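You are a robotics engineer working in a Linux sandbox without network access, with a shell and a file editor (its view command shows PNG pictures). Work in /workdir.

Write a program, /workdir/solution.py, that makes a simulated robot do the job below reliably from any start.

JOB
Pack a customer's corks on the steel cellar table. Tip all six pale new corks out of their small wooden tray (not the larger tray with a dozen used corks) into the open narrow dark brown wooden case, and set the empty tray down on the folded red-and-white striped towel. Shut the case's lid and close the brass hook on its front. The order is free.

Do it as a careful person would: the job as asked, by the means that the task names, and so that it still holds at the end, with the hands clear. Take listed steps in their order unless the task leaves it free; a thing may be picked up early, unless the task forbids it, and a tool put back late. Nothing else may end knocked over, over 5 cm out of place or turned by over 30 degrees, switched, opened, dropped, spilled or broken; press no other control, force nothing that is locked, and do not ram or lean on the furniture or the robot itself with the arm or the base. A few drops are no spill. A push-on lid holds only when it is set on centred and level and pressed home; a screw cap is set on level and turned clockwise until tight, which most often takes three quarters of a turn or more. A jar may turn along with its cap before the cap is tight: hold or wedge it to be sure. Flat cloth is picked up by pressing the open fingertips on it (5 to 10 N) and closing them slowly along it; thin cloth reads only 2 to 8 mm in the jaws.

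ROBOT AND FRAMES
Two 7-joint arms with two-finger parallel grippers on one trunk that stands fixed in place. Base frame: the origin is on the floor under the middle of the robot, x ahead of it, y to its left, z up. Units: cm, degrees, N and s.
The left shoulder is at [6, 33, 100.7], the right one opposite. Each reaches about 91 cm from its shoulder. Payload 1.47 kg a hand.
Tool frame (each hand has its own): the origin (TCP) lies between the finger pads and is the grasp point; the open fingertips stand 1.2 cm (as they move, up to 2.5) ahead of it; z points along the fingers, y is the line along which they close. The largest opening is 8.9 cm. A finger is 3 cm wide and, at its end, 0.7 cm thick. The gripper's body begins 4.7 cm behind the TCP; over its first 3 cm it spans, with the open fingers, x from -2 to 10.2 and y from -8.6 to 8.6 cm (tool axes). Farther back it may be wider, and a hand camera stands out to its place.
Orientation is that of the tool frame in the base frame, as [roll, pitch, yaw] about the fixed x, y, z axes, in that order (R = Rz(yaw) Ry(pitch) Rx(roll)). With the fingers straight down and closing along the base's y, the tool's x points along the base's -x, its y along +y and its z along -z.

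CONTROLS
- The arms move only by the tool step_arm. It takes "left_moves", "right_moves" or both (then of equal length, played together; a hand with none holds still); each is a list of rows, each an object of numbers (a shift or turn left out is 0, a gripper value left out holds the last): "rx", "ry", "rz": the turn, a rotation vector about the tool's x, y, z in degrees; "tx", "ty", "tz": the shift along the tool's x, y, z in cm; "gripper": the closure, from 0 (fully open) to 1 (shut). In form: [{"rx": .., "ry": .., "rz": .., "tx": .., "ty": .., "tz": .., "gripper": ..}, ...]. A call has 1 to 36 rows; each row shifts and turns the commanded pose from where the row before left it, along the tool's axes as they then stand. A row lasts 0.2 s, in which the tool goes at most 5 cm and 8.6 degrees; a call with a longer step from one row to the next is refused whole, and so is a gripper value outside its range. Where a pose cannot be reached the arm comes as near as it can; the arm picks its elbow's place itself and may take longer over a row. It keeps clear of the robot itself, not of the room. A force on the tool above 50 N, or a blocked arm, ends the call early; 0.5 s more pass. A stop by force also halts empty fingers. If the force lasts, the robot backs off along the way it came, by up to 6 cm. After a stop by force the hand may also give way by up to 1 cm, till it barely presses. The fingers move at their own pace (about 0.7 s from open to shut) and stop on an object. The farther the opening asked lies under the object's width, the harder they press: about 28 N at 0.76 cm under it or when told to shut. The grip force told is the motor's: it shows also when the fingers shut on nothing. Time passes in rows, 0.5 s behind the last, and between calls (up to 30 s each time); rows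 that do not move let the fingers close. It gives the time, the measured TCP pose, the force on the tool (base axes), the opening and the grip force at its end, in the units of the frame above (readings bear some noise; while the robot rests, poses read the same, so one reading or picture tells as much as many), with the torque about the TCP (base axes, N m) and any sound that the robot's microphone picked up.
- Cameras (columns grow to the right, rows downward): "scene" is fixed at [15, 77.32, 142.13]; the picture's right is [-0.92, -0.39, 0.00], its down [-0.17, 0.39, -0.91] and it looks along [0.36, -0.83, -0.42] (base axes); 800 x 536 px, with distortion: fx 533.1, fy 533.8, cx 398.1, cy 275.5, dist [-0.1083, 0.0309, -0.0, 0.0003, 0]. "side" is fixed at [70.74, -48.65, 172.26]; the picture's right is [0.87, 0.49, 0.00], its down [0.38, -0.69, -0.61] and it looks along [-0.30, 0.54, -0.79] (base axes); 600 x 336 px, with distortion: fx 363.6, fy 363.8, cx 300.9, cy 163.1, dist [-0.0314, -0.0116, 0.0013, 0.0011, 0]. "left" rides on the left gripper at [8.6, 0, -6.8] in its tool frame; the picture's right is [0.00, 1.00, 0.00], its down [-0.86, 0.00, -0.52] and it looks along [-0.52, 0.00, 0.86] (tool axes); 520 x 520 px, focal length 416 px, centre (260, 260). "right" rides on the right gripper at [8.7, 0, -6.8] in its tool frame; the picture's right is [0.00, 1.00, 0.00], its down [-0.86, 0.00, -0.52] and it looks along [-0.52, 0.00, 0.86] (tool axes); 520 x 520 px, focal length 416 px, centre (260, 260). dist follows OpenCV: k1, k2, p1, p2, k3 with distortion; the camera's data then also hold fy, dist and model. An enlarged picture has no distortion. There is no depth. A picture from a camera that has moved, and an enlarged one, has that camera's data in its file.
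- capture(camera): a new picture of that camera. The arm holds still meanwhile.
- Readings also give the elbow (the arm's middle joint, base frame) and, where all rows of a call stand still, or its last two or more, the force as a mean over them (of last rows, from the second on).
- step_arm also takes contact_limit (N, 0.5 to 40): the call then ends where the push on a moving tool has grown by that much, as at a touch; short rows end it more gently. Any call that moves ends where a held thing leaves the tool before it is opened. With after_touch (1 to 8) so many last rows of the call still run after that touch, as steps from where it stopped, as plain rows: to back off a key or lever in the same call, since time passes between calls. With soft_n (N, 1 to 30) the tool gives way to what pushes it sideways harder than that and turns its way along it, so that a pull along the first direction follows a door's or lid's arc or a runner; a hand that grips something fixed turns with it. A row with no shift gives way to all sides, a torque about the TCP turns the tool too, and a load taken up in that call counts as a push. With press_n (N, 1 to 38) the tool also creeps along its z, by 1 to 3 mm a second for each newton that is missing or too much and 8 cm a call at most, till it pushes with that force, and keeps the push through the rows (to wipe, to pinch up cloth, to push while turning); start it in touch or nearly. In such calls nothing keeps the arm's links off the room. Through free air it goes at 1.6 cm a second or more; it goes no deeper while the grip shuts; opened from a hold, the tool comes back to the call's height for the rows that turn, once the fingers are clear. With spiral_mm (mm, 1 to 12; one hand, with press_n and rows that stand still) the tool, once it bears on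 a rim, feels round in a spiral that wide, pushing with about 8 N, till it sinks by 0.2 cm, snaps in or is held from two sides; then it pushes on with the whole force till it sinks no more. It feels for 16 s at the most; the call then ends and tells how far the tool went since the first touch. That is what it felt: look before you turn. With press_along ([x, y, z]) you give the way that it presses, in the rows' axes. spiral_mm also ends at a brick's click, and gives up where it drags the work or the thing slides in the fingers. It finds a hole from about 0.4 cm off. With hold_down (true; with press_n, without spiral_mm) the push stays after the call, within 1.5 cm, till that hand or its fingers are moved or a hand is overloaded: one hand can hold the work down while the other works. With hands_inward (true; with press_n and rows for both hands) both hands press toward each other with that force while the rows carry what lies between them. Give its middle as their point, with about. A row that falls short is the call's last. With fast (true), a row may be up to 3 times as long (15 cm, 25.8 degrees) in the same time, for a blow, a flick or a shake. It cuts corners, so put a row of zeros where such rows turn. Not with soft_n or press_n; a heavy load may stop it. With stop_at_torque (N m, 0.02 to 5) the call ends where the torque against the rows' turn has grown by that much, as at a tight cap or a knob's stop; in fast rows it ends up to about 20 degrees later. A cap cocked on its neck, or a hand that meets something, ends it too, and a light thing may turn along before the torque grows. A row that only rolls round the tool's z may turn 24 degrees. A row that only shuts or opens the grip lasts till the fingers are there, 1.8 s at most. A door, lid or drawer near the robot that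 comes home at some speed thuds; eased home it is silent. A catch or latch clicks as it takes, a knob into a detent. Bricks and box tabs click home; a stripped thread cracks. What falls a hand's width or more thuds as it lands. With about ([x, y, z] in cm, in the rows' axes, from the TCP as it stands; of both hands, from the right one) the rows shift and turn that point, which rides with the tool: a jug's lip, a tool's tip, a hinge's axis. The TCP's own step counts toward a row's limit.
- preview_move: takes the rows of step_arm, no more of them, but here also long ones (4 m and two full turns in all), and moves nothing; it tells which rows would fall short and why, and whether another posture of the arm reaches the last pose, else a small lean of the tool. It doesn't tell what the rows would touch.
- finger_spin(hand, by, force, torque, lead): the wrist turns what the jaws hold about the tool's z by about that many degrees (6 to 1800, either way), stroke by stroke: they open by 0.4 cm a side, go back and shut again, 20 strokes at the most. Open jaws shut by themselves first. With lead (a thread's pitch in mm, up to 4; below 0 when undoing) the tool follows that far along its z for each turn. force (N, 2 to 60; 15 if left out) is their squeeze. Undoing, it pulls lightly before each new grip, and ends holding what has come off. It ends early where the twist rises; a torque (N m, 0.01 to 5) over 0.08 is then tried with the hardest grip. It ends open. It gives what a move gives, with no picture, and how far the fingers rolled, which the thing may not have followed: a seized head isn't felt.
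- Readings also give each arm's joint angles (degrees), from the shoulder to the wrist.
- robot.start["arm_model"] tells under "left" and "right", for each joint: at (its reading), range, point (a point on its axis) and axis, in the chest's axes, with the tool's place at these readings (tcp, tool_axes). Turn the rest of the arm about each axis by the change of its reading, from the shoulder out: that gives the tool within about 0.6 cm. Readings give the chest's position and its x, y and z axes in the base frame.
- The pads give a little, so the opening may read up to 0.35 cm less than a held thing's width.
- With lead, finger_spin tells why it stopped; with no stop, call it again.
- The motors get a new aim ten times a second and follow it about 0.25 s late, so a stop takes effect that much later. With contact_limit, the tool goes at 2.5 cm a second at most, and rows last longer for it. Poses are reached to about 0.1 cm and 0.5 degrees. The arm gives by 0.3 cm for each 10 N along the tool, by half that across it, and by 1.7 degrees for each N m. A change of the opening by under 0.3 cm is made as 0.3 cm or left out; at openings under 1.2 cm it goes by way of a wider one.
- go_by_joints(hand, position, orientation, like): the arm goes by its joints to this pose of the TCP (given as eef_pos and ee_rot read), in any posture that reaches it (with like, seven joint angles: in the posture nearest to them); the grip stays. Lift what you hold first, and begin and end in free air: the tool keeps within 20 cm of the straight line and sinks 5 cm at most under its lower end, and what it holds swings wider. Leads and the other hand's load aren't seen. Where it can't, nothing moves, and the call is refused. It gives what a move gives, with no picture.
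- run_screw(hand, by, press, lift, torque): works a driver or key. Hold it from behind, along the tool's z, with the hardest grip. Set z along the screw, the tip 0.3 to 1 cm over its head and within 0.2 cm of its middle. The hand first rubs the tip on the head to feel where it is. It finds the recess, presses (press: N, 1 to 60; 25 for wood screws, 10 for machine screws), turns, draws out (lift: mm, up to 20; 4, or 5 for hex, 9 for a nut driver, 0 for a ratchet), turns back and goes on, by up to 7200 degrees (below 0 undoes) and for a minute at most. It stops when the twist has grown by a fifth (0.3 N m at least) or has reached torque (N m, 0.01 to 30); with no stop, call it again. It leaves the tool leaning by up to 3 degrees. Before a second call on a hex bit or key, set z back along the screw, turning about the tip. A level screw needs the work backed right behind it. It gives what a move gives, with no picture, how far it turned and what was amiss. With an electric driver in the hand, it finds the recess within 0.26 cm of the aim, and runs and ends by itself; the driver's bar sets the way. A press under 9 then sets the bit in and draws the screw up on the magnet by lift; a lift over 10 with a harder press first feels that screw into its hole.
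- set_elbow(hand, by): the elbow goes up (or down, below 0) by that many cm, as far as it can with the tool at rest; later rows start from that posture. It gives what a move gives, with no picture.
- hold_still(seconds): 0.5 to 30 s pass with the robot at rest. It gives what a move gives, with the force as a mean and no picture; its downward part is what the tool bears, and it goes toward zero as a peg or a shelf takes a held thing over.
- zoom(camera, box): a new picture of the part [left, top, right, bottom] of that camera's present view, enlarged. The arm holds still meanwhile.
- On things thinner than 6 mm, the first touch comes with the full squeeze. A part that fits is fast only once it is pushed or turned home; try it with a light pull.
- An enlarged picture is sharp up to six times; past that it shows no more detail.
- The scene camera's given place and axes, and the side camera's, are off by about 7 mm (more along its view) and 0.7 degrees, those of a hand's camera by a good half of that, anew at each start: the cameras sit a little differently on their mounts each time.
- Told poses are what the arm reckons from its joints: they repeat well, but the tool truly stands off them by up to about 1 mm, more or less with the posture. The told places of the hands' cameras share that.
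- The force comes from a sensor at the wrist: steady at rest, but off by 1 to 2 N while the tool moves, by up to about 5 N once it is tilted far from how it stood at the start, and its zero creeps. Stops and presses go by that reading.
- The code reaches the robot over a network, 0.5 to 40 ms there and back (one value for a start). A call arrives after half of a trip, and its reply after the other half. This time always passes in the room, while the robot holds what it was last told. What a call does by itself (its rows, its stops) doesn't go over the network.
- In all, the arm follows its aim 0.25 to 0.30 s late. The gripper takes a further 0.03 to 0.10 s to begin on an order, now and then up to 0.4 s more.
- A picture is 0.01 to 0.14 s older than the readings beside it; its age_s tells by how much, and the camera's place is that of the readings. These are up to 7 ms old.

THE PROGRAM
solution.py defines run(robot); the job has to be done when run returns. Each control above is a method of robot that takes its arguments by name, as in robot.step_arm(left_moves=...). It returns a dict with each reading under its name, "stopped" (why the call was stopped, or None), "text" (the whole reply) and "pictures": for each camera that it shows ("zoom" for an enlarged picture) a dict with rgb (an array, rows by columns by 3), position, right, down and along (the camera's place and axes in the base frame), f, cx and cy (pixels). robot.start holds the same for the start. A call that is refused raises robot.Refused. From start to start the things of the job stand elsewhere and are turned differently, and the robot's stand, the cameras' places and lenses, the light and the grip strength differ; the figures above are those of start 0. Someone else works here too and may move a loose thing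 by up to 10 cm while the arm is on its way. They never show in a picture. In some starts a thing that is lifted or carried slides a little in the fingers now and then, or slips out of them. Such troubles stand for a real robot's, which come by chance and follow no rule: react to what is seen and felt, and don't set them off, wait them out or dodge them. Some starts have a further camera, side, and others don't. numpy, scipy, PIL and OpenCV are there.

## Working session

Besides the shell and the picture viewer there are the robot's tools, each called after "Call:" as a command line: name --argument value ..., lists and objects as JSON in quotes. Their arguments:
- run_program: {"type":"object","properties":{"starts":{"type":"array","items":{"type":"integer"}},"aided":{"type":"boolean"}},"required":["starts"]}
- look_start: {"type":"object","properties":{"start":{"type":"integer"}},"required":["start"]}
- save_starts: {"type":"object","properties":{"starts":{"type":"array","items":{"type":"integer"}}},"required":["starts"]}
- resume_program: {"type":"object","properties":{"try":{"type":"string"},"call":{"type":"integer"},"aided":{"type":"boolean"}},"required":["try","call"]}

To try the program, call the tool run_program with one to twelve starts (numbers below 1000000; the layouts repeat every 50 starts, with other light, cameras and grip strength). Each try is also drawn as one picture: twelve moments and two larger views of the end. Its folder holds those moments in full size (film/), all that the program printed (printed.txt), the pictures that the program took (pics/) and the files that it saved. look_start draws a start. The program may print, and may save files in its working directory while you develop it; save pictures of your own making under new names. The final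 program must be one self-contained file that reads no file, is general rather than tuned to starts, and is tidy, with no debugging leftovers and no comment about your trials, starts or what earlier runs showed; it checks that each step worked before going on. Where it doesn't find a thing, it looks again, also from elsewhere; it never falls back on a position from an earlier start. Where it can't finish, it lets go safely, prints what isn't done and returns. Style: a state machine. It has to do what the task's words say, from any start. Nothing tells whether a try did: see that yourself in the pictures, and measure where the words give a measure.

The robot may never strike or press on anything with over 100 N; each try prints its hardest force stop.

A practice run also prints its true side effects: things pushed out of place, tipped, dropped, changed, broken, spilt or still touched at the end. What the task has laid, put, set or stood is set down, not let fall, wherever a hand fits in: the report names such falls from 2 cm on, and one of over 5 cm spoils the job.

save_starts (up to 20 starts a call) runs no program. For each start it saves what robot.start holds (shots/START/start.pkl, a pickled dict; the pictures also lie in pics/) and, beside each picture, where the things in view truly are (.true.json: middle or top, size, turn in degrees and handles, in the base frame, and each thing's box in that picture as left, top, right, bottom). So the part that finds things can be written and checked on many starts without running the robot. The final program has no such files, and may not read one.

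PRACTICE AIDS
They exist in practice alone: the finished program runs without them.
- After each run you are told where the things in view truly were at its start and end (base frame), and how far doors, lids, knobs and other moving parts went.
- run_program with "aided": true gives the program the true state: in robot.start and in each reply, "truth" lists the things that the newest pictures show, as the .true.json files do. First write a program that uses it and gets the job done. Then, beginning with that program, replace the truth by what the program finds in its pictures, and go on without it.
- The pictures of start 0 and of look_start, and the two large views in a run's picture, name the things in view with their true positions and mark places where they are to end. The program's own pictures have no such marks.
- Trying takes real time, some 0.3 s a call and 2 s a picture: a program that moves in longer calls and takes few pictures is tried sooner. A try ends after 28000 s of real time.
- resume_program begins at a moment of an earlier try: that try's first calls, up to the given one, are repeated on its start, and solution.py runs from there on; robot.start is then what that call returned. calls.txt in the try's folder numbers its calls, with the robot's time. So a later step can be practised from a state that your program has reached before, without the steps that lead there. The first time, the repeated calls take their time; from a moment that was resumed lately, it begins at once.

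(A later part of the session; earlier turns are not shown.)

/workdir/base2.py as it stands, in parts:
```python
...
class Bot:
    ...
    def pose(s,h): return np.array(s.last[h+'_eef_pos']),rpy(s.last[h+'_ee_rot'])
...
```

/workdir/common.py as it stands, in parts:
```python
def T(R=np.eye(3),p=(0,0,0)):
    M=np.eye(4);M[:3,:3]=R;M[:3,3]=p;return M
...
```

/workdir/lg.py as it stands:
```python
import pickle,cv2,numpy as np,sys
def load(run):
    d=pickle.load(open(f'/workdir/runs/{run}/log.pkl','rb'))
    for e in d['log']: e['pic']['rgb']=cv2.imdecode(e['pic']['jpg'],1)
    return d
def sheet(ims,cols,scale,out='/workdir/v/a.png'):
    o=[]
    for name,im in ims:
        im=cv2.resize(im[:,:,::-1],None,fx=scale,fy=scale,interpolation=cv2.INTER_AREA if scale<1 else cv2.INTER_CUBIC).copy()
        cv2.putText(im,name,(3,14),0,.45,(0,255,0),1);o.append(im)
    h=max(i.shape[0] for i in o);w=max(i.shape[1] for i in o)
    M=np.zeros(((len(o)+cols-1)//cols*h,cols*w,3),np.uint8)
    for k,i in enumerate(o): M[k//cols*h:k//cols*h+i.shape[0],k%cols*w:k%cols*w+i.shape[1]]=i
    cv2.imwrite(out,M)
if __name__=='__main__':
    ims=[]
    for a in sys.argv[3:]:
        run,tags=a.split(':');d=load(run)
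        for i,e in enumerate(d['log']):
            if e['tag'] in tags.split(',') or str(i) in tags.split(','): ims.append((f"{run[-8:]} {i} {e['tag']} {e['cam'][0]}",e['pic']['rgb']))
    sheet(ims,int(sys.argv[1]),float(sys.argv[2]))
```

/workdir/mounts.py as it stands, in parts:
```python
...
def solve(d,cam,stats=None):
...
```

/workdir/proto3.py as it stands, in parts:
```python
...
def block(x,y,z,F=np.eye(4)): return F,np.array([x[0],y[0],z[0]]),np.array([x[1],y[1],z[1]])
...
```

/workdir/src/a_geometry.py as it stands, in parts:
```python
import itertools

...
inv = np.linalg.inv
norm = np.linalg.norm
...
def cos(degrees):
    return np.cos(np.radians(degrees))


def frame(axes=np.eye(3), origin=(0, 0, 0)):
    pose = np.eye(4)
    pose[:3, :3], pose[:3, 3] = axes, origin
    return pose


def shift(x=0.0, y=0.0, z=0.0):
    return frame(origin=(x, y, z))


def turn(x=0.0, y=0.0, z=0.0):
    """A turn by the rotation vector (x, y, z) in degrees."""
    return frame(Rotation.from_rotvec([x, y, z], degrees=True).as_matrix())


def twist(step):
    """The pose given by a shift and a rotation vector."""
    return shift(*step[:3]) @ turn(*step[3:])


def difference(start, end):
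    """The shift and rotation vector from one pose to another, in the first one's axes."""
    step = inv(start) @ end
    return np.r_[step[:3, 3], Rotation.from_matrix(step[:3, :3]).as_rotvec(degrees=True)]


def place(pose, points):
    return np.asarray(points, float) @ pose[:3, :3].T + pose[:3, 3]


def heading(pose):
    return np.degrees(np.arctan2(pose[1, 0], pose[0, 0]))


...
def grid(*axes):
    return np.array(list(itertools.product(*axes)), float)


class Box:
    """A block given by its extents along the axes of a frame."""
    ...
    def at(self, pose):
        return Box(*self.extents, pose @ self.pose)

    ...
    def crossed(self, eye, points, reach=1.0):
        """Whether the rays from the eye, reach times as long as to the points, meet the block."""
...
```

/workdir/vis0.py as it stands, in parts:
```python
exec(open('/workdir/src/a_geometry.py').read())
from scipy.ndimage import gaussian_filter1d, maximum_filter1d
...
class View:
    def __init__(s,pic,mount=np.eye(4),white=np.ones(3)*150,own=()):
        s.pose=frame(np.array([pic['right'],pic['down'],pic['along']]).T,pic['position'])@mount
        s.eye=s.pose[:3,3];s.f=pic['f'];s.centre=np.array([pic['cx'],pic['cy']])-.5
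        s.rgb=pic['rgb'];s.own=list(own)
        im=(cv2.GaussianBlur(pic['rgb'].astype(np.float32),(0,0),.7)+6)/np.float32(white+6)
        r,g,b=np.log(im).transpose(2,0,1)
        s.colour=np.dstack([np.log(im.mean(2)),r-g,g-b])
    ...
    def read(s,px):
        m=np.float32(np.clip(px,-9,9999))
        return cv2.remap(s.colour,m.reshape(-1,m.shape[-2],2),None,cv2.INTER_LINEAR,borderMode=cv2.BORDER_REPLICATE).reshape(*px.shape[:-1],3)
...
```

View /workdir/v/a.png

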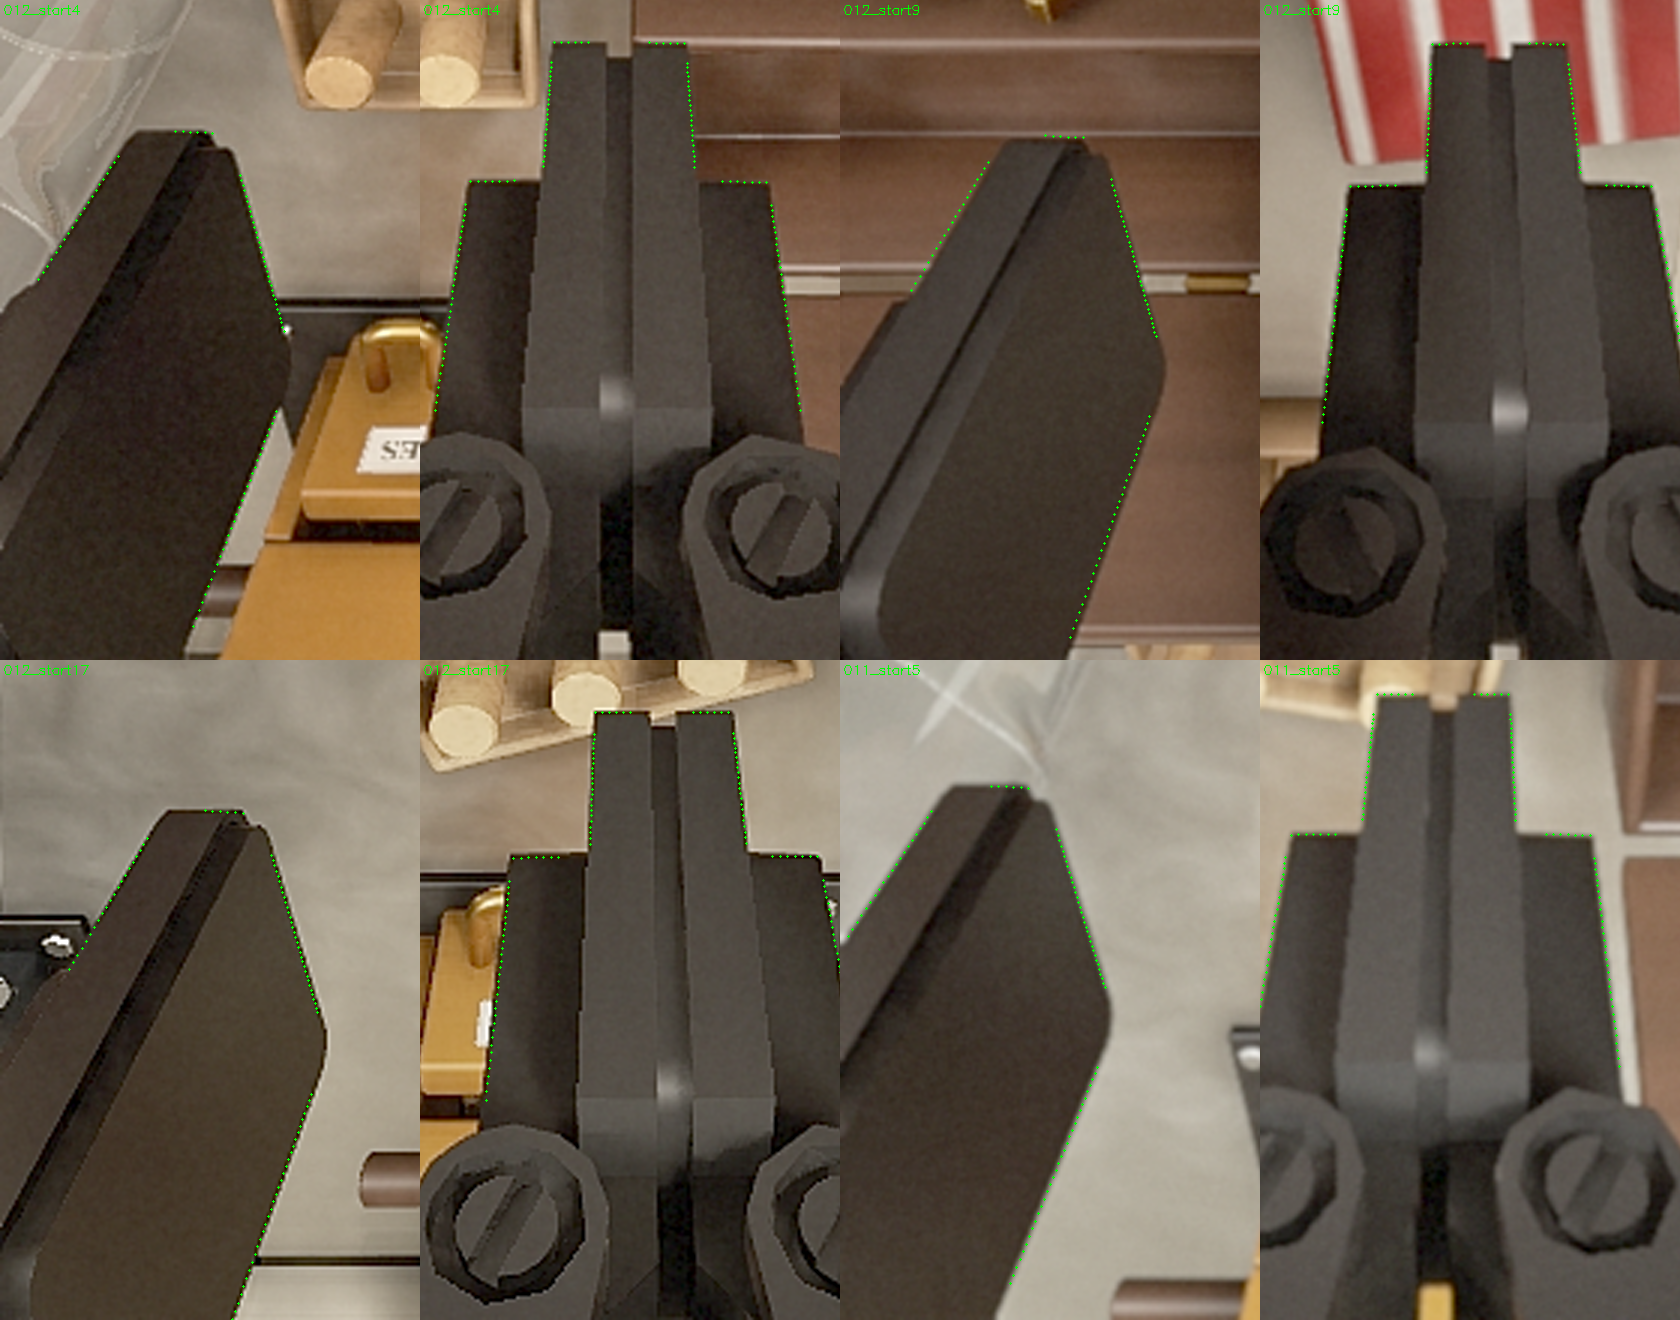

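```bash
cd /workdir && python3 - <<'E'
s=open('src/a_geometry.py').read()
s=s.replace('''def twist(step):
    """The pose given by a shift and a rotation vector."""
    return shift(*step[:3]) @ turn(*step[3:])
''','''def twist(steps):
    """The pose, or poses, given by a shift and a rotation vector."""
    steps = np.asarray(steps, float)
    poses = np.zeros(steps.shape[:-1] + (4, 4))
    poses[..., :3, :3] = Rotation.from_rotvec(steps[..., 3:], degrees=True).as_matrix()
    poses[..., :3, 3], poses[..., 3, 3] = steps[..., :3], 1
    return poses
''').replace('''def place(pose, points):
    return np.asarray(points, float) @ pose[:3, :3].T + pose[:3, 3]
''','''def place(pose, points):
    """Points given in a frame, or in each of a stack of frames, as seen from outside."""
    origin = pose[:3, 3] if pose.ndim == 2 else pose[:, None, :3, 3]
    return np.asarray(points, float) @ pose[..., :3, :3].swapaxes(-1, -2) + origin
''')
open('src/a_geometry.py','w').write(s)
E
cat > src/b_fitting.py <<'E'


# ---------------------------------------------------------------- pictures

# A tone is (brightness, red over green, green over blue), all as logarithms.
TONES = np.array([[1 / 3, 1 / 3, 1 / 3], [1, -1, 0], [0, 1, -1]])


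def white_of(rgb):
    """The colour of the bare steel, which is the least reddish of what is bright."""
    pixels = cv2.GaussianBlur(np.float32(rgb), (0, 0), 1.5).reshape(-1, 3) + 2
    pixels = pixels[pixels.mean(1) >= min(70, np.median(pixels.mean(1)))]
    redness = pixels[:, 0] / pixels[:, 2]
    low, high = np.percentile(redness, [3, 25])
    return np.median(pixels[(redness >= low) & (redness <= high)], 0)


def camera_pose(picture):
    return frame(np.transpose([picture["right"], picture["down"], picture["along"]]), picture["position"])


def sample(image, pixels):
    rows = np.float32(np.clip(pixels, -9, 9999)).reshape(-1, pixels.shape[-2], 2)
    parts = [cv2.remap(image, rows[first:first + 30000], None, cv2.INTER_LINEAR, borderMode=cv2.BORDER_REPLICATE)
             for first in range(0, len(rows), 30000)]
    return np.concatenate(parts).reshape(pixels.shape[:-1] + image.shape[2:])


class View:
    """A picture without its colour cast, its camera, and the blocks known to be in the way."""

    def __init__(self, picture, pose, white, blinds=()):
        self.pose, self.eye, self.blinds = pose, pose[:3, 3], list(blinds)
        self.focal = picture["f"]
        self.centre = np.array([picture["cx"], picture["cy"]]) - 0.5
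        self.colour = (cv2.GaussianBlur(np.float32(picture["rgb"]), (0, 0), 0.7) + 6) / np.float32(white + 6)
        self.size = np.array(self.colour.shape[1::-1])

    def project(self, points):
        local = place(inv(self.pose), points)
        return self.centre + self.focal * local[..., :2] / np.maximum(local[..., 2:], 1e-3)

    def rays(self, pixels):
        flat = (pixels - self.centre) / self.focal
        return np.c_[flat, np.ones(len(flat))] @ self.pose[:3, :3].T

    def frames(self, pixels):
        return ((pixels > 4) & (pixels < self.size - 5)).all(-1)

    def hides(self, points, blinds=()):
        hidden = np.zeros(len(points), bool)
        for blind in [*self.blinds, *blinds]:
            hidden |= blind.crossed(self.eye, points)
        return hidden

    def shows(self, points, blinds=()):
        return self.frames(self.project(points)) & ~self.hides(points, blinds)

    def likeness(self, low, high):
        """For each pixel, from 0 to 1, how well its tone lies between two tones."""
        tones = np.log(cv2.GaussianBlur(self.colour, (0, 0), 1.0)) @ TONES.T
        margin = np.minimum(tones - low, high - tones) / [0.3, 0.08, 0.08]
        return np.float32(np.clip(margin.min(2) + 0.5, 0, 1))


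# ---------------------------------------------------------------- fitting outlines to pictures

# edges(eye) gives rows of (point, direction, inward normal); contrast holds the changes of tone
# that may mark the way inward across an edge.
Shape = namedtuple("Shape", "edges contrast")
Match = namedtuple("Match", "pose quality seen")
SCATTER = np.vstack([np.zeros(6), np.random.default_rng(0).normal(size=(399, 6))])


def segment(start, end, inward, spacing=0.35):
    start, end = np.array(start, float), np.array(end, float)
    length = norm(end - start)
    count = max(2, int(length / spacing))
    points = start + np.outer((np.arange(count) + 0.5) / count, end - start)
    return np.hstack([points, np.tile(np.r_[(end - start) / length, inward], (count, 1))])


def moved(pose, edges):
    return np.hstack([place(pose, edges[:, :3]), edges[:, 3:6] @ pose[:3, :3].T, edges[:, 6:] @ pose[:3, :3].T])


def silhouette(box, eye, rounding=0.15):
    """The edges of a block with rounded edges that stand against the background."""
    eye = place(inv(box.pose), eye)
    low, high = box.extents.T
    edges = []
    for axis, sides in itertools.product(range(3), grid((-1, 1), (-1, 1))):
        side = np.insert(sides, axis, 0)
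        corner = np.where(side > 0, high, low)
        if np.count_nonzero(side * (eye - corner) > 0) == 1:
            outward = np.cross(np.eye(3)[axis], eye - corner)
            outward *= np.sign(outward @ side) / norm(outward)
            ends = np.tile(corner + rounding * (outward - side), (2, 1))
            ends[:, axis] = low[axis] + 0.3, high[axis] - 0.3
            edges.append(segment(*ends, -outward))
    return moved(box.pose, np.vstack(edges))


class Probe:
    """The edges of a shape that a view shows, ready to be compared with the picture."""

    def __init__(self, view, shape, pose):
        edges = shape.edges(place(inv(pose), view.eye))
        self.view, self.contrast, self.total = view, shape.contrast @ TONES, len(edges)
        edges = edges[view.shows(place(pose, edges[:, :3]))]
        self.points = edges[:, :3]
        self.pixels, ahead, within = (self.project(pose, way) for way in (0, 0.01 * edges[:, 3:6], 0.01 * edges[:, 6:]))
        self.along = (ahead - self.pixels) / (norm(ahead - self.pixels, axis=1, keepdims=True) + 1e-12)
        across = self.along[:, ::-1] * [1, -1]
        self.inward = across * np.sign((across * (within - self.pixels)).sum(1, keepdims=True))
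        self.scale = view.focal / norm(place(pose, self.points) - view.eye, axis=1)

    def project(self, poses, offset=0):
        return self.view.project(place(poses, self.points + offset))

    def strength(self, change):
        return norm(np.maximum(change @ self.contrast.T, 0), axis=-1)

    def scores(self, poses):
        """How well the picture has edges where each pose puts them; the wider the poses scatter, the coarser."""
        pixels = self.project(poses)
        reach = np.clip(0.5 * (pixels * self.inward).sum(-1).std(0), 1.5, 0.45 * self.scale + 1.5)[:, None]
        inner, outer = (sample(self.view.colour, pixels + way * reach * self.inward) for way in (1, -1))
        return np.tanh(self.strength(2 * (inner - outer) / (inner + outer)) / 3).sum(1)

    def offsets(self, tolerance):
        """For each edge point, the pixels inward to the picture's nearest edge, and its weight."""
        steps = np.arange(-7, 7.1, 0.5)
        across = self.pixels[:, None] + steps[:, None] * self.inward[:, None]
        profile = np.mean([sample(self.view.colour, across + k * self.along[:, None]) for k in range(-2, 3)], 0)
        strength = self.strength((profile[:, 4:] - profile[:, :-4]) / profile.mean(1, keepdims=True))
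        before, here, after = strength[:, :-2], strength[:, 1:-1], strength[:, 2:]
        offsets = steps[3:-3] + 0.25 * (before - after) / np.minimum(before - 2 * here + after, -1e-6)
        peaks = (here >= before) & (here > after) & (here > 0.35)
        offsets = np.where(peaks, offsets, 0)
        weights = peaks * np.tanh(here / 1.2) / (1 + (offsets / tolerance[:, None]) ** 2)
        best = np.arange(len(weights)), weights.argmax(1)
        return offsets[best], weights[best]


def probes_of(sights, pose):
    probes = [Probe(view, shape, pose) for view, shape in sights]
    return [probe for probe in probes if len(probe.points) > 4]


def fit(sights, guess, spread, search=6):
    """Fit a pose to pairs of (view, shape); spread is the guess's uncertainty as a shift and a turn."""
    spread = np.array(spread, float) + 1e-4
    step, cloud = np.zeros(6), SCATTER * spread
    for _ in range(search):
        steps = step + cloud
        probes, poses = probes_of(sights, guess @ twist(step)), guess @ twist(steps)
        scores = sum(probe.scores(poses) for probe in probes) - 0.5 * ((steps / spread) ** 2).sum(1)
        best = steps[np.argsort(-scores)[:20]]
        step = best[:5].mean(0)
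        cloud = SCATTER @ np.linalg.cholesky(1.5 * np.cov(best.T) + np.diag((0.03 * spread) ** 2)).T
    for slack in (2.5, 2, 1.5, 1, 1):
        stiffness, pull, quality, seen = np.diag(spread ** -2), -step / spread ** 2, [], 0
        for probe in probes_of(sights, guess @ twist(step)):
            tolerance = slack * np.clip(0.08 * probe.scale, 1, 2)
            offsets, weights = probe.offsets(tolerance)
            nudged = probe.project(guess @ twist(step + 0.01 * np.eye(6)))
            slopes = ((nudged - probe.pixels) * probe.inward).sum(-1) / 0.01
            weighted = 0.2 * slopes * weights / tolerance ** 2
            stiffness += weighted @ slopes.T
            pull += weighted @ offsets
            quality += list(weights)
            seen += len(weights) / probe.total / len(sights)
        step = step + np.linalg.solve(stiffness, pull)
    return Match(guess @ twist(step), sum(quality) / max(len(quality), 1), seen)


def candidates(view, likeness, inside, outside, poses, count=4):
    """The poses, well apart, that best put the inside points on a colour and the outside points off it."""
    pixels = grid(*map(np.arange, view.size[::-1] // 4))[:, ::-1] * 4 + 1.5
    hidden = view.hides(view.eye + 18 * view.rays(pixels)).reshape(view.size[::-1] // 4)
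    evidence = (likeness - 0.25) * cv2.resize(np.float32(~hidden), tuple(map(int, view.size)))
    evidence = cv2.copyMakeBorder(evidence[1:-1, 1:-1], 1, 1, 1, 1, cv2.BORDER_CONSTANT, value=0)
    poses = poses[sample(cv2.dilate(likeness, np.ones((41, 41))), view.project(poses[:, None, :3, 3]))[:, 0] > 0.5]
    if not len(poses):
        return []
    scores = np.concatenate([sample(evidence, view.project(place(part, inside))).mean(1)
                             - sample(evidence, view.project(place(part, outside))).mean(1)
                             for part in np.array_split(poses, len(poses) // 4000 + 1)])
    found = []
    while len(found) < count and scores.max() > 0.15:
        found.append(poses[scores.argmax()])
        near = norm(poses[:, :3, 3] - found[-1][:3, 3], axis=1) < 4
        scores[near & (np.abs(poses[:, :3, 0] @ found[-1][:3, 0]) > cos(30))] = -1
    return found
E
sed -i 's/^import itertools$/import itertools\nfrom collections import namedtuple/' src/a_geometry.py
cat > src/c_things.py <<'E'


# ---------------------------------------------------------------- the hands' own shape

FULL_WIDTH = 8.88
BLACK = np.array([[-4.0, 0, 0], [0, -5.0, 0]])

# The outline of one finger as its hand's camera sees it, in the tool frame: start, end, inward.
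OPEN_FINGER = [((1.6, 5.17, -0.7), (1.6, 5.17, 0.6), -Y), ((1.4, 4.7, 1.07), (1.4, 5.08, 1.07), -Z),
               ((1.1, 4.44, 0.91), (-0.9, 4.44, 0.91), -Z), ((-1.36, 4.44, 0.4), (-1.36, 4.44, -1.5), X)]
SHUT_FINGER = [((1.4, 0.2, 2.3), (1.4, 0.55, 2.3), -Z), ((1.6, 0.6, 1.8), (1.6, 0.6, 0.45), -Y),
               ((1.0, 0.8, 0.93), (1.0, 1.2, 0.93), -Z), ((1.0, 1.26, 0.7), (1.0, 1.26, -1.3), -Y)]

HAND = [Box((-3.3, 3.3), (-6, 6), (-15, -4.7)), Box((-5.9, -3.3), (-2.5, 2.5), (-12.5, -8.4)),
        Box((3.3, 11.6), (-1.3, 1.3), (-10, -6.5))]


def fingertip(width):
    """How far the fingertips stand ahead of the TCP at an opening."""
    return 2.5 - 5.5 * (1 - np.sqrt(1 - (width / 13.8) ** 2))


def fingers(width):
    half, tip = width / 2, fingertip(width)
    parts = [((half - 0.15, half + 1.55), (tip - 4.5, tip + 0.15)), ((half / 2, half + 3.5), (-8, tip - 3.3))]
    return [Box((-1.8, 1.8), sorted(side * np.array(y)), z) for side in (-1, 1) for y, z in parts]


def camera_mount(shots, white):
    """The correction of a hand camera's told pose, from pairs of (picture, tool pose), open and shut."""
    sights = []
    for (picture, tool), finger in zip(shots, (OPEN_FINGER, SHUT_FINGER)):
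        edges = np.vstack([segment(*np.multiply(line, (1, side, 1)), 0.06) for line in finger for side in (-1, 1)])
        edges = moved(inv(camera_pose(picture)) @ tool, edges)
        sights.append((View(picture, np.eye(4), white), Shape(lambda eye, edges=edges: edges, BLACK)))
    match = fit(sights, np.eye(4), (0.35, 0.35, 0.45, 0.35, 0.35, 0.35), search=9)
    return match._replace(pose=inv(match.pose))


# ---------------------------------------------------------------- the things

TABLE = 88.0
ON_TABLE = np.array([1, 1, 0, 0, 0, 2.5])

# The case's frame: origin under its middle, x toward the hinge, y to the left, z up.
BODY = Box((-5.5, 5.5), (-12.5, 12.5), (0, 7.5))
HOOK_SWEEP = Box((-8.5, -5.5), (-2.2, 6.3), (1.8, 7.3))
RIM, LID_OPEN = 7.5, 105
LID = Box((-11.2, -0.2), (-12.5, 12.5), (0, 1.6))
TAB = Box((-13, -11.2), (-10, -5), (0.9, 1.4))
PIN = Box((-12.6, -11.2), (-0.7, 0.7), (-0.2, 1.3))
DARK = np.array([[-4.5, 0, 0], [0, 8.0, 0]])
BROWN = (-3.0, 0.22, 0.05), (-0.6, 0.8, 0.65)

# The tray's frame: origin under its middle, x along its longer side.
TRAY = Box((-7.5, 7.5), (-6.5, 6.5), (0, 2.2))
WALL = 0.6
PALE = np.array([[8.0, 0, 0], [0, 0, 12.0]])
WOOD = (-1.3, 0.0, 0.2), (0.8, 0.45, 0.7)

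TOWEL_TOP = TABLE + 1.7
RED = (-2.0, 0.75, -0.35), (0.5, 3.0, 0.45)


def hinge(angle):
    return shift(5.7, 0, RIM) @ turn(y=angle)


def case_blocks(angle=LID_OPEN):
    return [BODY, LID.at(hinge(angle)), TAB.at(hinge(angle)), PIN.at(hinge(angle)), HOOK_SWEEP]


def case_shape(angle=LID_OPEN):
    blocks = case_blocks(angle)

    def edges(eye):
        lines = np.vstack([silhouette(block, eye) for block in blocks[:2]])
        beside = lines[:, :3] - 0.3 * lines[:, 6:]
        return lines[~np.any([block.crossed(eye, beside, 9) for block in blocks], 0)]

    return Shape(edges, DARK)


def tray_edges(eye):
    edges = [silhouette(TRAY, eye)]
    for quarter in range(4):
        wall = turn(z=90 * quarter)
        out, half = (6.5, 6.5) if quarter % 2 else (7.5, 5.5)
        edges.append(moved(wall, segment((out - WALL, -half, 2.2), (out - WALL, half, 2.2), X)))
        if place(inv(wall), eye)[0] > out:
            edges.append(moved(wall, segment((out, -half, 2.2), (out, half, 2.2), -X)))
    return np.vstack(edges)


TRAY_SHAPE = Shape(tray_edges, PALE)


def ring(half_x, half_y, height):
    points = grid(np.linspace(-half_x, half_x, 7), np.linspace(-half_y, half_y, 7), [height])
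    return points[(np.abs(points[:, :2]) > [half_x - 0.01, half_y - 0.01]).any(1)]


def table_poses(view, height, headings, spacing):
    """Level poses all over the part of the table that a view shows."""
    places = grid(np.arange(25, 95, spacing), np.arange(-65, 55, spacing), [height])
    places = places[view.frames(view.project(places))]
    steps = np.zeros((len(places), len(headings), 6))
    steps[..., :3], steps[..., 5] = places[:, None], headings
    return twist(steps.reshape(-1, 6))


def best_of(matches):
    return max(matches, key=lambda match: match.quality * min(match.seen, 0.8), default=Match(None, 0, 0))


def find_case(view, angle=LID_OPEN):
    lid = place(hinge(angle), grid((-10, -6, -2), (-11, -4, 4, 11), [0.8]))
    inside = np.vstack([grid((-4.5, 0, 4.5), (-11.3, -6, 6, 11.3), (1, 6.5)), lid])
    poses = table_poses(view, TABLE, np.arange(-30, 31, 10), 1.3)
    if not len(poses):
        return best_of([])
    around = case_shape(angle).edges(view.eye - poses[:, :3, 3].mean(0))[::6]
    guesses = candidates(view, view.likeness(*BROWN), inside, around[:, :3] - 1.5 * around[:, 6:], poses)
    return best_of([fit([(view, case_shape(angle))], guess, 1.5 * ON_TABLE) for guess in guesses])


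def find_tray(view, height=TABLE):
    poses = table_poses(view, height, np.arange(0, 180, 10), 1.0)
    guesses = candidates(view, view.likeness(*WOOD), ring(6.6, 5.6, 2), ring(9, 8, 1.5), poses)
    return best_of([fit([(view, TRAY_SHAPE)], guess, ON_TABLE * [0.8, 0.8, 0, 0, 0, 2]) for guess in guesses])
E
cat > dev.py <<'E'
import glob,os,pickle,sys,time,lg
for f in sorted(glob.glob('/workdir/src/[a-c]_*.py')): exec(open(f).read())
def toolpose(e,h=None):
    r=e['read'];h=h or e['cam'];return frame(Rotation.from_euler('xyz',r[h+'_ee_rot'],degrees=True).as_matrix(),r[h+'_eef_pos'])
def mkview(e,mount,white):
    o='left' if e['cam']=='right' else 'right'
    bl=[b.at(toolpose(e)) for b in fingers(e['read'][e['cam']+'_width'])]+[b.at(toolpose(e,o)) for b in HAND+fingers(e['read'][o+'_width'])]
    return View(e['pic'],camera_pose(e['pic'])@mount,white,bl)
def things(e):
    tr={t['name']:t for t in e['truth']};o={}
    if 'presentation case' in tr:
        t=tr['presentation case'];o['case']=shift(*t['centre'][:2],88)@turn(z=t['yaw']+90)
    if 'sommelier case lid' in tr: o['lid']=tr['sommelier case lid']['now']
    if 'sommelier case hook' in tr: o['hook']=tr['sommelier case hook']['now']
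    if 'cork tray' in tr:
        t=tr['cork tray'];o['tray']=shift(*t['centre'])@shift(z=-1.1)@turn(z=t['yaw']);o['tilt']=t['tilt']
    if 'folded tea towel' in tr:
        t=tr['folded tea towel'];o['towel']=shift(*t['centre'][:2],89.7)@turn(z=t['yaw'])
    o['corks']=np.array([t['centre']+[t['tilt'],t['yaw']] for t in e['truth'] if t['name']=='new cork'])
    return o
def err(a,b): 
    d=np.r_[a[:3,3]-b[:3,3],(heading(a)-heading(b)+90)%180-90];return d
RUNS=[os.path.basename(r) for r in sorted(glob.glob('/workdir/runs/01[12]_*'))]
def calib(d,cam):
    es=[[e for e in d['log'] if e['cam']==cam and e['tag']==t][0] for t in('survey','survey_shut')]
    white=white_of(es[0]['pic']['rgb']);return camera_mount([(e['pic'],toolpose(e)) for e in es],white),white
E
cat > t1.py <<'E'
from dev import *
M=pickle.load(open('mounts2.pkl','rb'));D=[];out={}
for run in RUNS:
    d=lg.load(run)
    for cam in('right','left'):
        t=time.time();m,w=calib(d,cam);x=difference(np.eye(4),m.pose);D.append(x-M[run,cam][0]);out[run,cam]=m.pose,w
        print(run,cam[0],np.round(D[-1],2),'%.2f %.2f %.1fs'%(m.quality,m.seen,time.time()-t)) if np.abs(D[-1]).max()>.45 or m.quality<.7 else 0
print(np.round(np.mean(D,0),2),np.round(np.std(D,0),2));pickle.dump(out,open('mounts3.pkl','wb'))
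E
python3 t1.py
```

```text
011_start3 l [-0.02  0.11  0.58 -0.33 -0.21  0.87] 0.90 0.97 0.2s
012_start12 r [ 0.49 -0.08  0.05 -0.25 -0.41  0.27] 0.89 0.98 0.2s
012_start3 l [-0.79 -0.26  0.87 -0.61  0.53  0.52] 0.90 0.97 0.2s
[-0.01 -0.01  0.05 -0.13 -0.03  0.02] [0.17 0.07 0.18 0.23 0.22 0.21]
```

```bash
cd /workdir && cat > t2.py <<'E'
from dev import *
M=pickle.load(open('mounts3.pkl','rb'))
SEG=[[k,np.array(a,float),np.array(b,float),n] for k,F in(('o',OPEN_FINGER),('s',SHUT_FINGER)) for a,b,n in F]
def fedges(kind):
    E=[];I=[]
    for i,(k,a,b,n) in enumerate(SEG):
        if k!=kind: continue
        for s in(1,-1):
            m=np.array([1,s,1]);e=segment(a*m,b*m,n*m,.06);E.append(e);I+=[(i,(j+.5)/len(e)) for j in range(len(e))]
    return np.vstack(E),np.array(I)
def jac(v,P0,x,P,px,n):
    J=[]
    for k in range(6):
        keep=v.pose;v.pose=P0@twist(x+np.eye(6)[k]*.01);J.append(((v.project(P)-px)*n).sum(1)/.01);v.pose=keep
    return np.array(J).T
data={}
for run in RUNS:
    d=lg.load(run)
    for cam in('right','left'):
        es=[e for e in d['log'] if e['cam']==cam and e['tag'] in('survey','survey_shut','above','near','close','count','placed','end','hook_far','take_far','lid_shut')]
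        vs=[mkview(e,np.eye(4),M[run,cam][1]) for e in es]
        for e in es: e['pic']=None
        data[run,cam]=[(e,v,v.pose.copy()) for e,v in zip(es,vs)]
keys=list(data);x={k:difference(np.eye(4),M[k][0]) for k in keys};x0={k:v.copy() for k,v in x.items()};NS=2*len(SEG)
for it,slack in enumerate((3,2,1.5,1,1,1,1)):
    A=np.zeros((6*len(keys)+NS,)*2);b=np.zeros(len(A));res=[]
    for r,key in enumerate(keys):
        sl=np.arange(6*r,6*r+6);Pr=np.diag(1/np.array([.35]*3+[.35]*3)**2);A[np.ix_(sl,sl)]+=Pr;b[sl]-=Pr@x[key]
        for e,v,P0 in data[key]:
            v.pose=P0@twist(x[key]);v.eye=v.pose[:3,3];th=things(e);L=[]
            if 'case' in th and 'lid' in th: L.append((case_shape(th['lid']),th['case']))
            if 'tray' in th and th['tilt']==0: L.append((TRAY_SHAPE,th['tray']))
            for shape,pose in L:
                for p in probes_of([(v,shape)],pose):
                    tol=slack*np.clip(.1*p.scale,1,2.5);off,w=p.offsets(tol)
                    J=jac(v,P0,x[key],place(pose,p.points),p.pixels,p.inward);w2=w/tol**2*.05
                    A[np.ix_(sl,sl)]+=J.T@(J*w2[:,None]);b[sl]+=J.T@(w2*off)
            if e['tag'] in('survey','survey_shut'):
                E,I=fedges('s' if e['tag']=='survey_shut' else 'o');own=v.blinds;v.blinds=[];T=toolpose(e)
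                ok=v.shows(place(T,E[:,:3]));p=Probe(v,Shape(lambda eye:E,BLACK),T);v.blinds=own;I=I[ok];P=place(T,p.points)
                tol=slack*np.ones(len(P))*.8;off,w=p.offsets(tol)
                J=np.zeros((len(P),6+NS));J[:,:6]=jac(v,P0,x[key],P,p.pixels,p.inward);g=((p.project(T,.01*E[ok,6:])-p.pixels)*p.inward).sum(1)/.01
                i=np.arange(len(P));J[i,6+2*I[:,0].astype(int)]=g*(1-I[:,1]);J[i,7+2*I[:,0].astype(int)]=g*I[:,1]
                w2=w/tol**2*.2;s2=np.r_[sl,6*len(keys)+np.arange(NS)]
                A[np.ix_(s2,s2)]+=J.T@(J*w2[:,None]);b[s2]+=J.T@(w2*off);res+=list(np.c_[I[:,0],off,w])
    s=np.linalg.solve(A+1e-6*np.eye(len(A)),b)
    for r,key in enumerate(keys): x[key]+=s[6*r:6*r+6]
    for i,(k,a,c,n) in enumerate(SEG): a+=n*s[6*len(keys)+2*i];c+=n*s[6*len(keys)+2*i+1]
res=np.array(res)
for i,(k,a,c,n) in enumerate(SEG):
    q=res[res[:,0]==i];print(k,np.round(a,3),np.round(c,3),'found %.2f mad %.2f'%((q[:,2]>.3).mean(),np.median(abs(q[:,1]))))
Xs=np.array([x[k] for k in keys]);print(np.round(Xs.mean(0),2),np.round(Xs.std(0),2),np.round(np.abs(Xs).max(0),2))
D=np.array([x[k]-x0[k] for k in keys]);print(np.round(D.mean(0),2),np.round(D.std(0),2))
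pickle.dump({k:(x[k],M[k][1]) for k in keys},open('mounts2.pkl','wb'))
E
time python3 t2.py
```

```text
o [ 1.6    5.171 -0.7  ] [1.6   5.169 0.6  ] found 0.98 mad 0.17
o [1.4 4.7 1.1] [1.4  5.08 1.11] found 0.95 mad 0.34
o [1.1  4.44 0.95] [-0.9    4.44   0.942] found 0.98 mad 0.18
o [-1.389  4.44   0.4  ] [-1.392  4.44  -1.5  ] found 0.99 mad 0.14
s [1.4   0.2   2.343] [1.4   0.55  2.343] found 0.94 mad 0.24
s [1.6   0.606 1.8  ] [1.6   0.606 0.45 ] found 0.98 mad 0.17
s [1.    0.8   0.982] [1.   1.2  0.97] found 0.95 mad 0.34
s [1.    1.272 0.7  ] [ 1.     1.275 -1.3  ] found 0.98 mad 0.19
[-0.01 -0.02 -0.01  0.03  0.02  0.06] [0.28 0.26 0.42 0.23 0.27 0.25] [0.71 0.49 0.97 0.47 0.71 0.55]
[-0.   -0.01  0.03  0.05  0.02  0.02] [0.03 0.04 0.02 0.21 0.15 0.08]
real	0m23.568s
user	0m22.689s
sys	0m1.047s
```

```bash
cd /workdir && python3 - <<'E'
s=open('src/c_things.py').read()
a=s.index('OPEN_FINGER =');b=s.index('HAND = [')
s=s[:a]+'''OPEN_FINGER = [((1.6, 5.17, -0.7), (1.6, 5.17, 0.6), -Y), ((1.4, 4.7, 1.105), (1.4, 5.05, 1.105), -Z),
               ((1.1, 4.44, 0.95), (-0.9, 4.44, 0.942), -Z), ((-1.39, 4.44, 0.4), (-1.39, 4.44, -1.5), X)]
SHUT_FINGER = [((1.4, 0.2, 2.343), (1.4, 0.55, 2.343), -Z), ((1.6, 0.606, 1.8), (1.6, 0.606, 0.45), -Y),
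               ((1.0, 0.8, 0.976), (1.0, 1.2, 0.976), -Z), ((1.0, 1.273, 0.7), (1.0, 1.273, -1.3), -Y)]

'''+s[b:]
open('src/c_things.py','w').write(s)
E
python3 t1.py
cat > t3.py <<'E'
from dev import *
M=pickle.load(open('mounts3.pkl','rb'));R={}
for run in RUNS:
    for e in lg.load(run)['log']:
        th=things(e);k=(e['tag'],e['cam'][0])
        if k not in(('survey','r'),('survey','l'),('start','r'),('lost','r'),('above','r'),('near','r')): continue
        v=mkview(e,*M[run,e['cam']])
        for name,f in(('case',find_case),('tray',find_tray)):
            if name=='case' and k[0] in('above','near'): continue
            t=time.time();m=f(v)
            d=err(m.pose,th[name]) if m.pose is not None and name in th else np.full(4,np.nan)
            R.setdefault(k+(name,),[]).append(np.r_[d,m.quality,m.seen,time.time()-t])
pickle.dump(R,open('t3.pkl','wb'))
np.set_printoptions(precision=2,suppress=True,linewidth=150)
for k,v in R.items():
    v=np.array(v);g=np.abs(v[:,:2]).max(1)<1.5
    print(k,len(v),g.sum(),'t %.1f'%v[:,6].mean())
    if g.any(): print('   good: rms',np.sqrt((v[g][:,[0,1,3]]**2).mean(0)),'max',np.abs(v[g][:,[0,1,3]]).max(0),'q',v[g,4].min().round(2),np.median(v[g,4]).round(2),'seen',v[g,5].min().round(2))
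    if (~g).any(): print('   bad q,seen',v[~g][:,4:6].round(2).tolist())
E
time python3 t3.py
```

```text
[ 0.   -0.01  0.   -0.03 -0.02 -0.02] [0.03 0.04 0.02 0.21 0.15 0.08]
('start', 'r', 'case') 18 17 t 0.8
   good: rms [0.17 0.21 0.18] max [0.3  0.37 0.32] q 0.62 0.71 seen 0.61
   bad q,seen [[0.3, 0.68]]
('start', 'r', 'tray') 18 18 t 1.0
   good: rms [0.17 0.21 0.33] max [0.42 0.35 0.55] q 0.49 0.68 seen 1.0
('survey', 'l', 'case') 18 16 t 0.7
   good: rms [0.17 0.1  0.2 ] max [0.4  0.17 0.38] q 0.61 0.68 seen 0.3
   bad q,seen [[0.23, 0.63], [0.17, 0.6]]
('survey', 'l', 'tray') 18 0 t 0.8
   bad q,seen [[0.52, 1.0], [0.56, 1.0], [0.66, 0.79], [0.55, 0.88], [0.54, 1.0], [0.48, 1.0], [0.54, 1.0], [0.56, 1.0], [0.55, 1.0], [0.48, 1.0], [0.43, 1.0], [0.42, 1.0], [0.57, 1.0], [0.64, 0.78], [0.58, 0.88], [0.54, 1.0], [0.55, 1.0], [0.57, 1.0]]
('survey', 'r', 'case') 18 18 t 0.7
   good: rms [0.14 0.15 0.25] max [0.26 0.27 0.59] q 0.58 0.69 seen 0.38
('survey', 'r', 'tray') 18 18 t 0.9
   good: rms [0.13 0.15 0.32] max [0.29 0.28 0.71] q 0.48 0.64 seen 0.91
('above', 'r', 'tray') 20 20 t 0.7
   good: rms [0.16 0.16 0.31] max [0.31 0.29 0.59] q 0.61 0.67 seen 0.72
('near', 'r', 'tray') 20 20 t 0.7
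   good: rms [0.14 0.17 0.31] max [0.27 0.3  0.62] q 0.57 0.65 seen 0.72
('lost', 'r', 'case') 2 2 t 0.6
   good: rms [0.27 0.17 0.35] max [0.28 0.17 0.36] q 0.69 0.7 seen 0.48
('lost', 'r', 'tray') 2 2 t 0.7
   good: rms [0.32 0.2  0.24] max [0.33 0.2  0.28] q 0.68 0.68 seen 0.8
real	2m2.983s
user	2m5.286s
sys	0m3.556s
```

```bash
cd /workdir && cat > t4.py <<'E'
from dev import *
M=pickle.load(open('mounts3.pkl','rb'));M2=pickle.load(open('mounts2.pkl','rb'));R={};ims=[]
rng=np.random.default_rng(1)
for run in RUNS:
    o=run[-8:]
    for e in lg.load(run)['log']:
        th=things(e);k=(e['tag'],e['cam'][0])
        if k not in(('survey','r'),('above','r'),('near','r'),('close','r'),('gripped','r')): continue
        for j,mount in enumerate((M[run,e['cam']][0],twist(M2[run,e['cam']][0]))):
            v=mkview(e,mount,M[run,e['cam']][1])
            m=fit([(v,TRAY_SHAPE)],th['tray']@twist(rng.normal(size=6)*ON_TABLE*.3),ON_TABLE*.5);d=err(m.pose,th['tray'])
            R.setdefault(k+(j,),[]).append(np.r_[d,m.quality,m.seen])
            if j==0 and k[0] in('near','close') and len(ims)<6 and run in RUNS[9:]:
                im=e['pic']['rgb'].copy()
                for p in Probe(v,TRAY_SHAPE,m.pose).pixels: im[int(p[1]+.5),int(p[0]+.5)]=(0,255,0)
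                for p in Probe(v,TRAY_SHAPE,th['tray']).pixels: im[int(p[1]+.5),int(p[0]+.5)]=(0,0,255)
                ims.append((run,im[:350,150:]))
np.set_printoptions(precision=2,suppress=True,linewidth=150)
for k,v in R.items():
    v=np.array(v);print(k,'mean',v.mean(0),'sd',v.std(0)[[0,1,3]],'max',np.abs(v).max(0)[[0,1,3]],v[:,4].min())
lg.sheet(ims,3,1.5)
E
python3 t4.py
```

```text
('survey', 'r', 0) mean [-0.   -0.04  0.    0.17  0.61  0.99] sd [0.13 0.14 0.22] max [0.29 0.27 0.62] 0.48547537653281553
('survey', 'r', 1) mean [-0.05 -0.02  0.    0.18  0.62  0.99] sd [0.13 0.07 0.26] max [0.35 0.17 0.66] 0.5248742068793104
('above', 'r', 0) mean [-0.06 -0.03  0.    0.18  0.66  0.91] sd [0.15 0.16 0.21] max [0.31 0.29 0.59] 0.5961123861533946
('above', 'r', 1) mean [-0.05 -0.01  0.    0.17  0.66  0.91] sd [0.1  0.12 0.19] max [0.3  0.24 0.54] 0.5924043037117328
('near', 'r', 0) mean [-0.05 -0.01  0.    0.13  0.65  0.87] sd [0.13 0.17 0.22] max [0.27 0.3  0.49] 0.5667272342231185
('near', 'r', 1) mean [-0.04 -0.    0.    0.15  0.65  0.87] sd [0.09 0.13 0.24] max [0.26 0.25 0.44] 0.5755388130112643
('close', 'r', 0) mean [-0.03  0.02  0.    0.02  0.7   0.44] sd [0.11 0.15 0.23] max [0.23 0.32 0.55] 0.5314349792741948
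('close', 'r', 1) mean [0.04 0.02 0.   0.01 0.69 0.44] sd [0.29 0.14 0.29] max [1.24 0.28 0.61] 0.5389011017232086
('gripped', 'r', 0) mean [-0.04  0.01 -0.   -0.17  0.73  0.2 ] sd [0.13 0.2  0.43] max [0.31 0.59 0.96] 0.5251336919469166
('gripped', 'r', 1) mean [-0.04 -0.01 -0.   -0.16  0.73  0.21] sd [0.12 0.16 0.35] max [0.26 0.38 0.96] 0.4987431854635679
```

View /workdir/v/a.png

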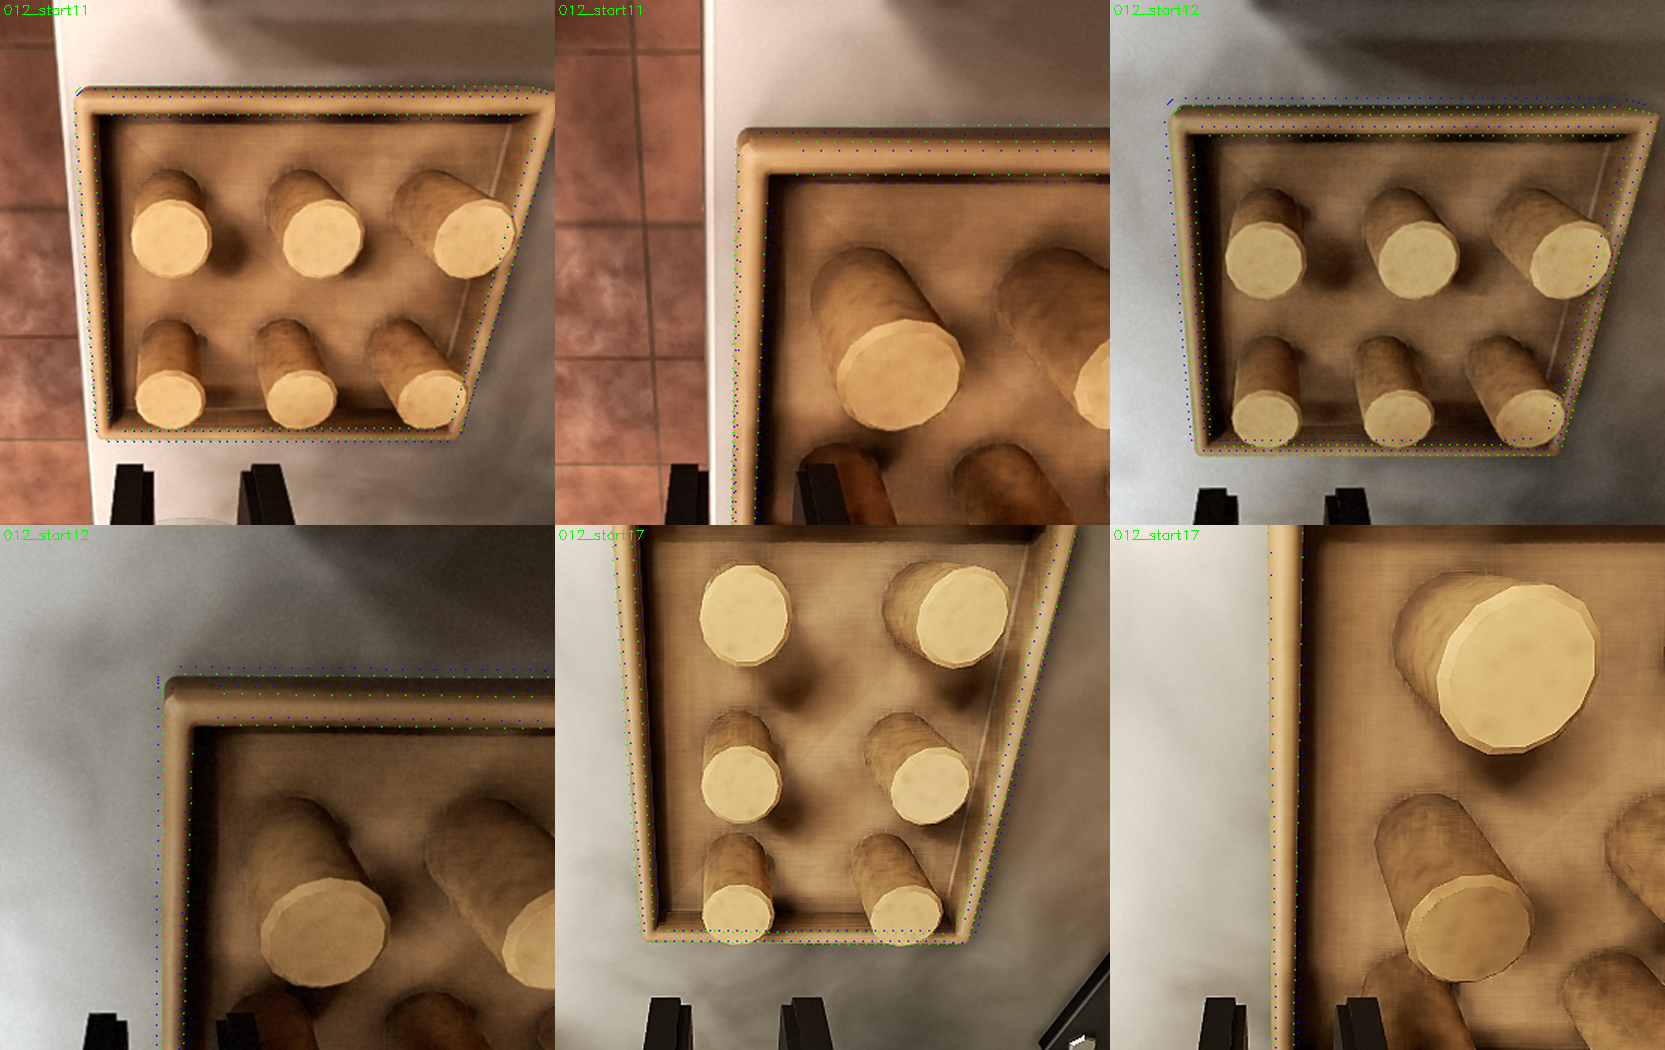

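```bash
cd /workdir && python3 lg.py 4 0.75 012_start9:pour115,poured,over_towel,placed,count,lid_near,lid_shut,hook_far,hook_near,hooked,end 012_start17:count 012_start2:count 012_start28:count
```

```text
(no output)
```

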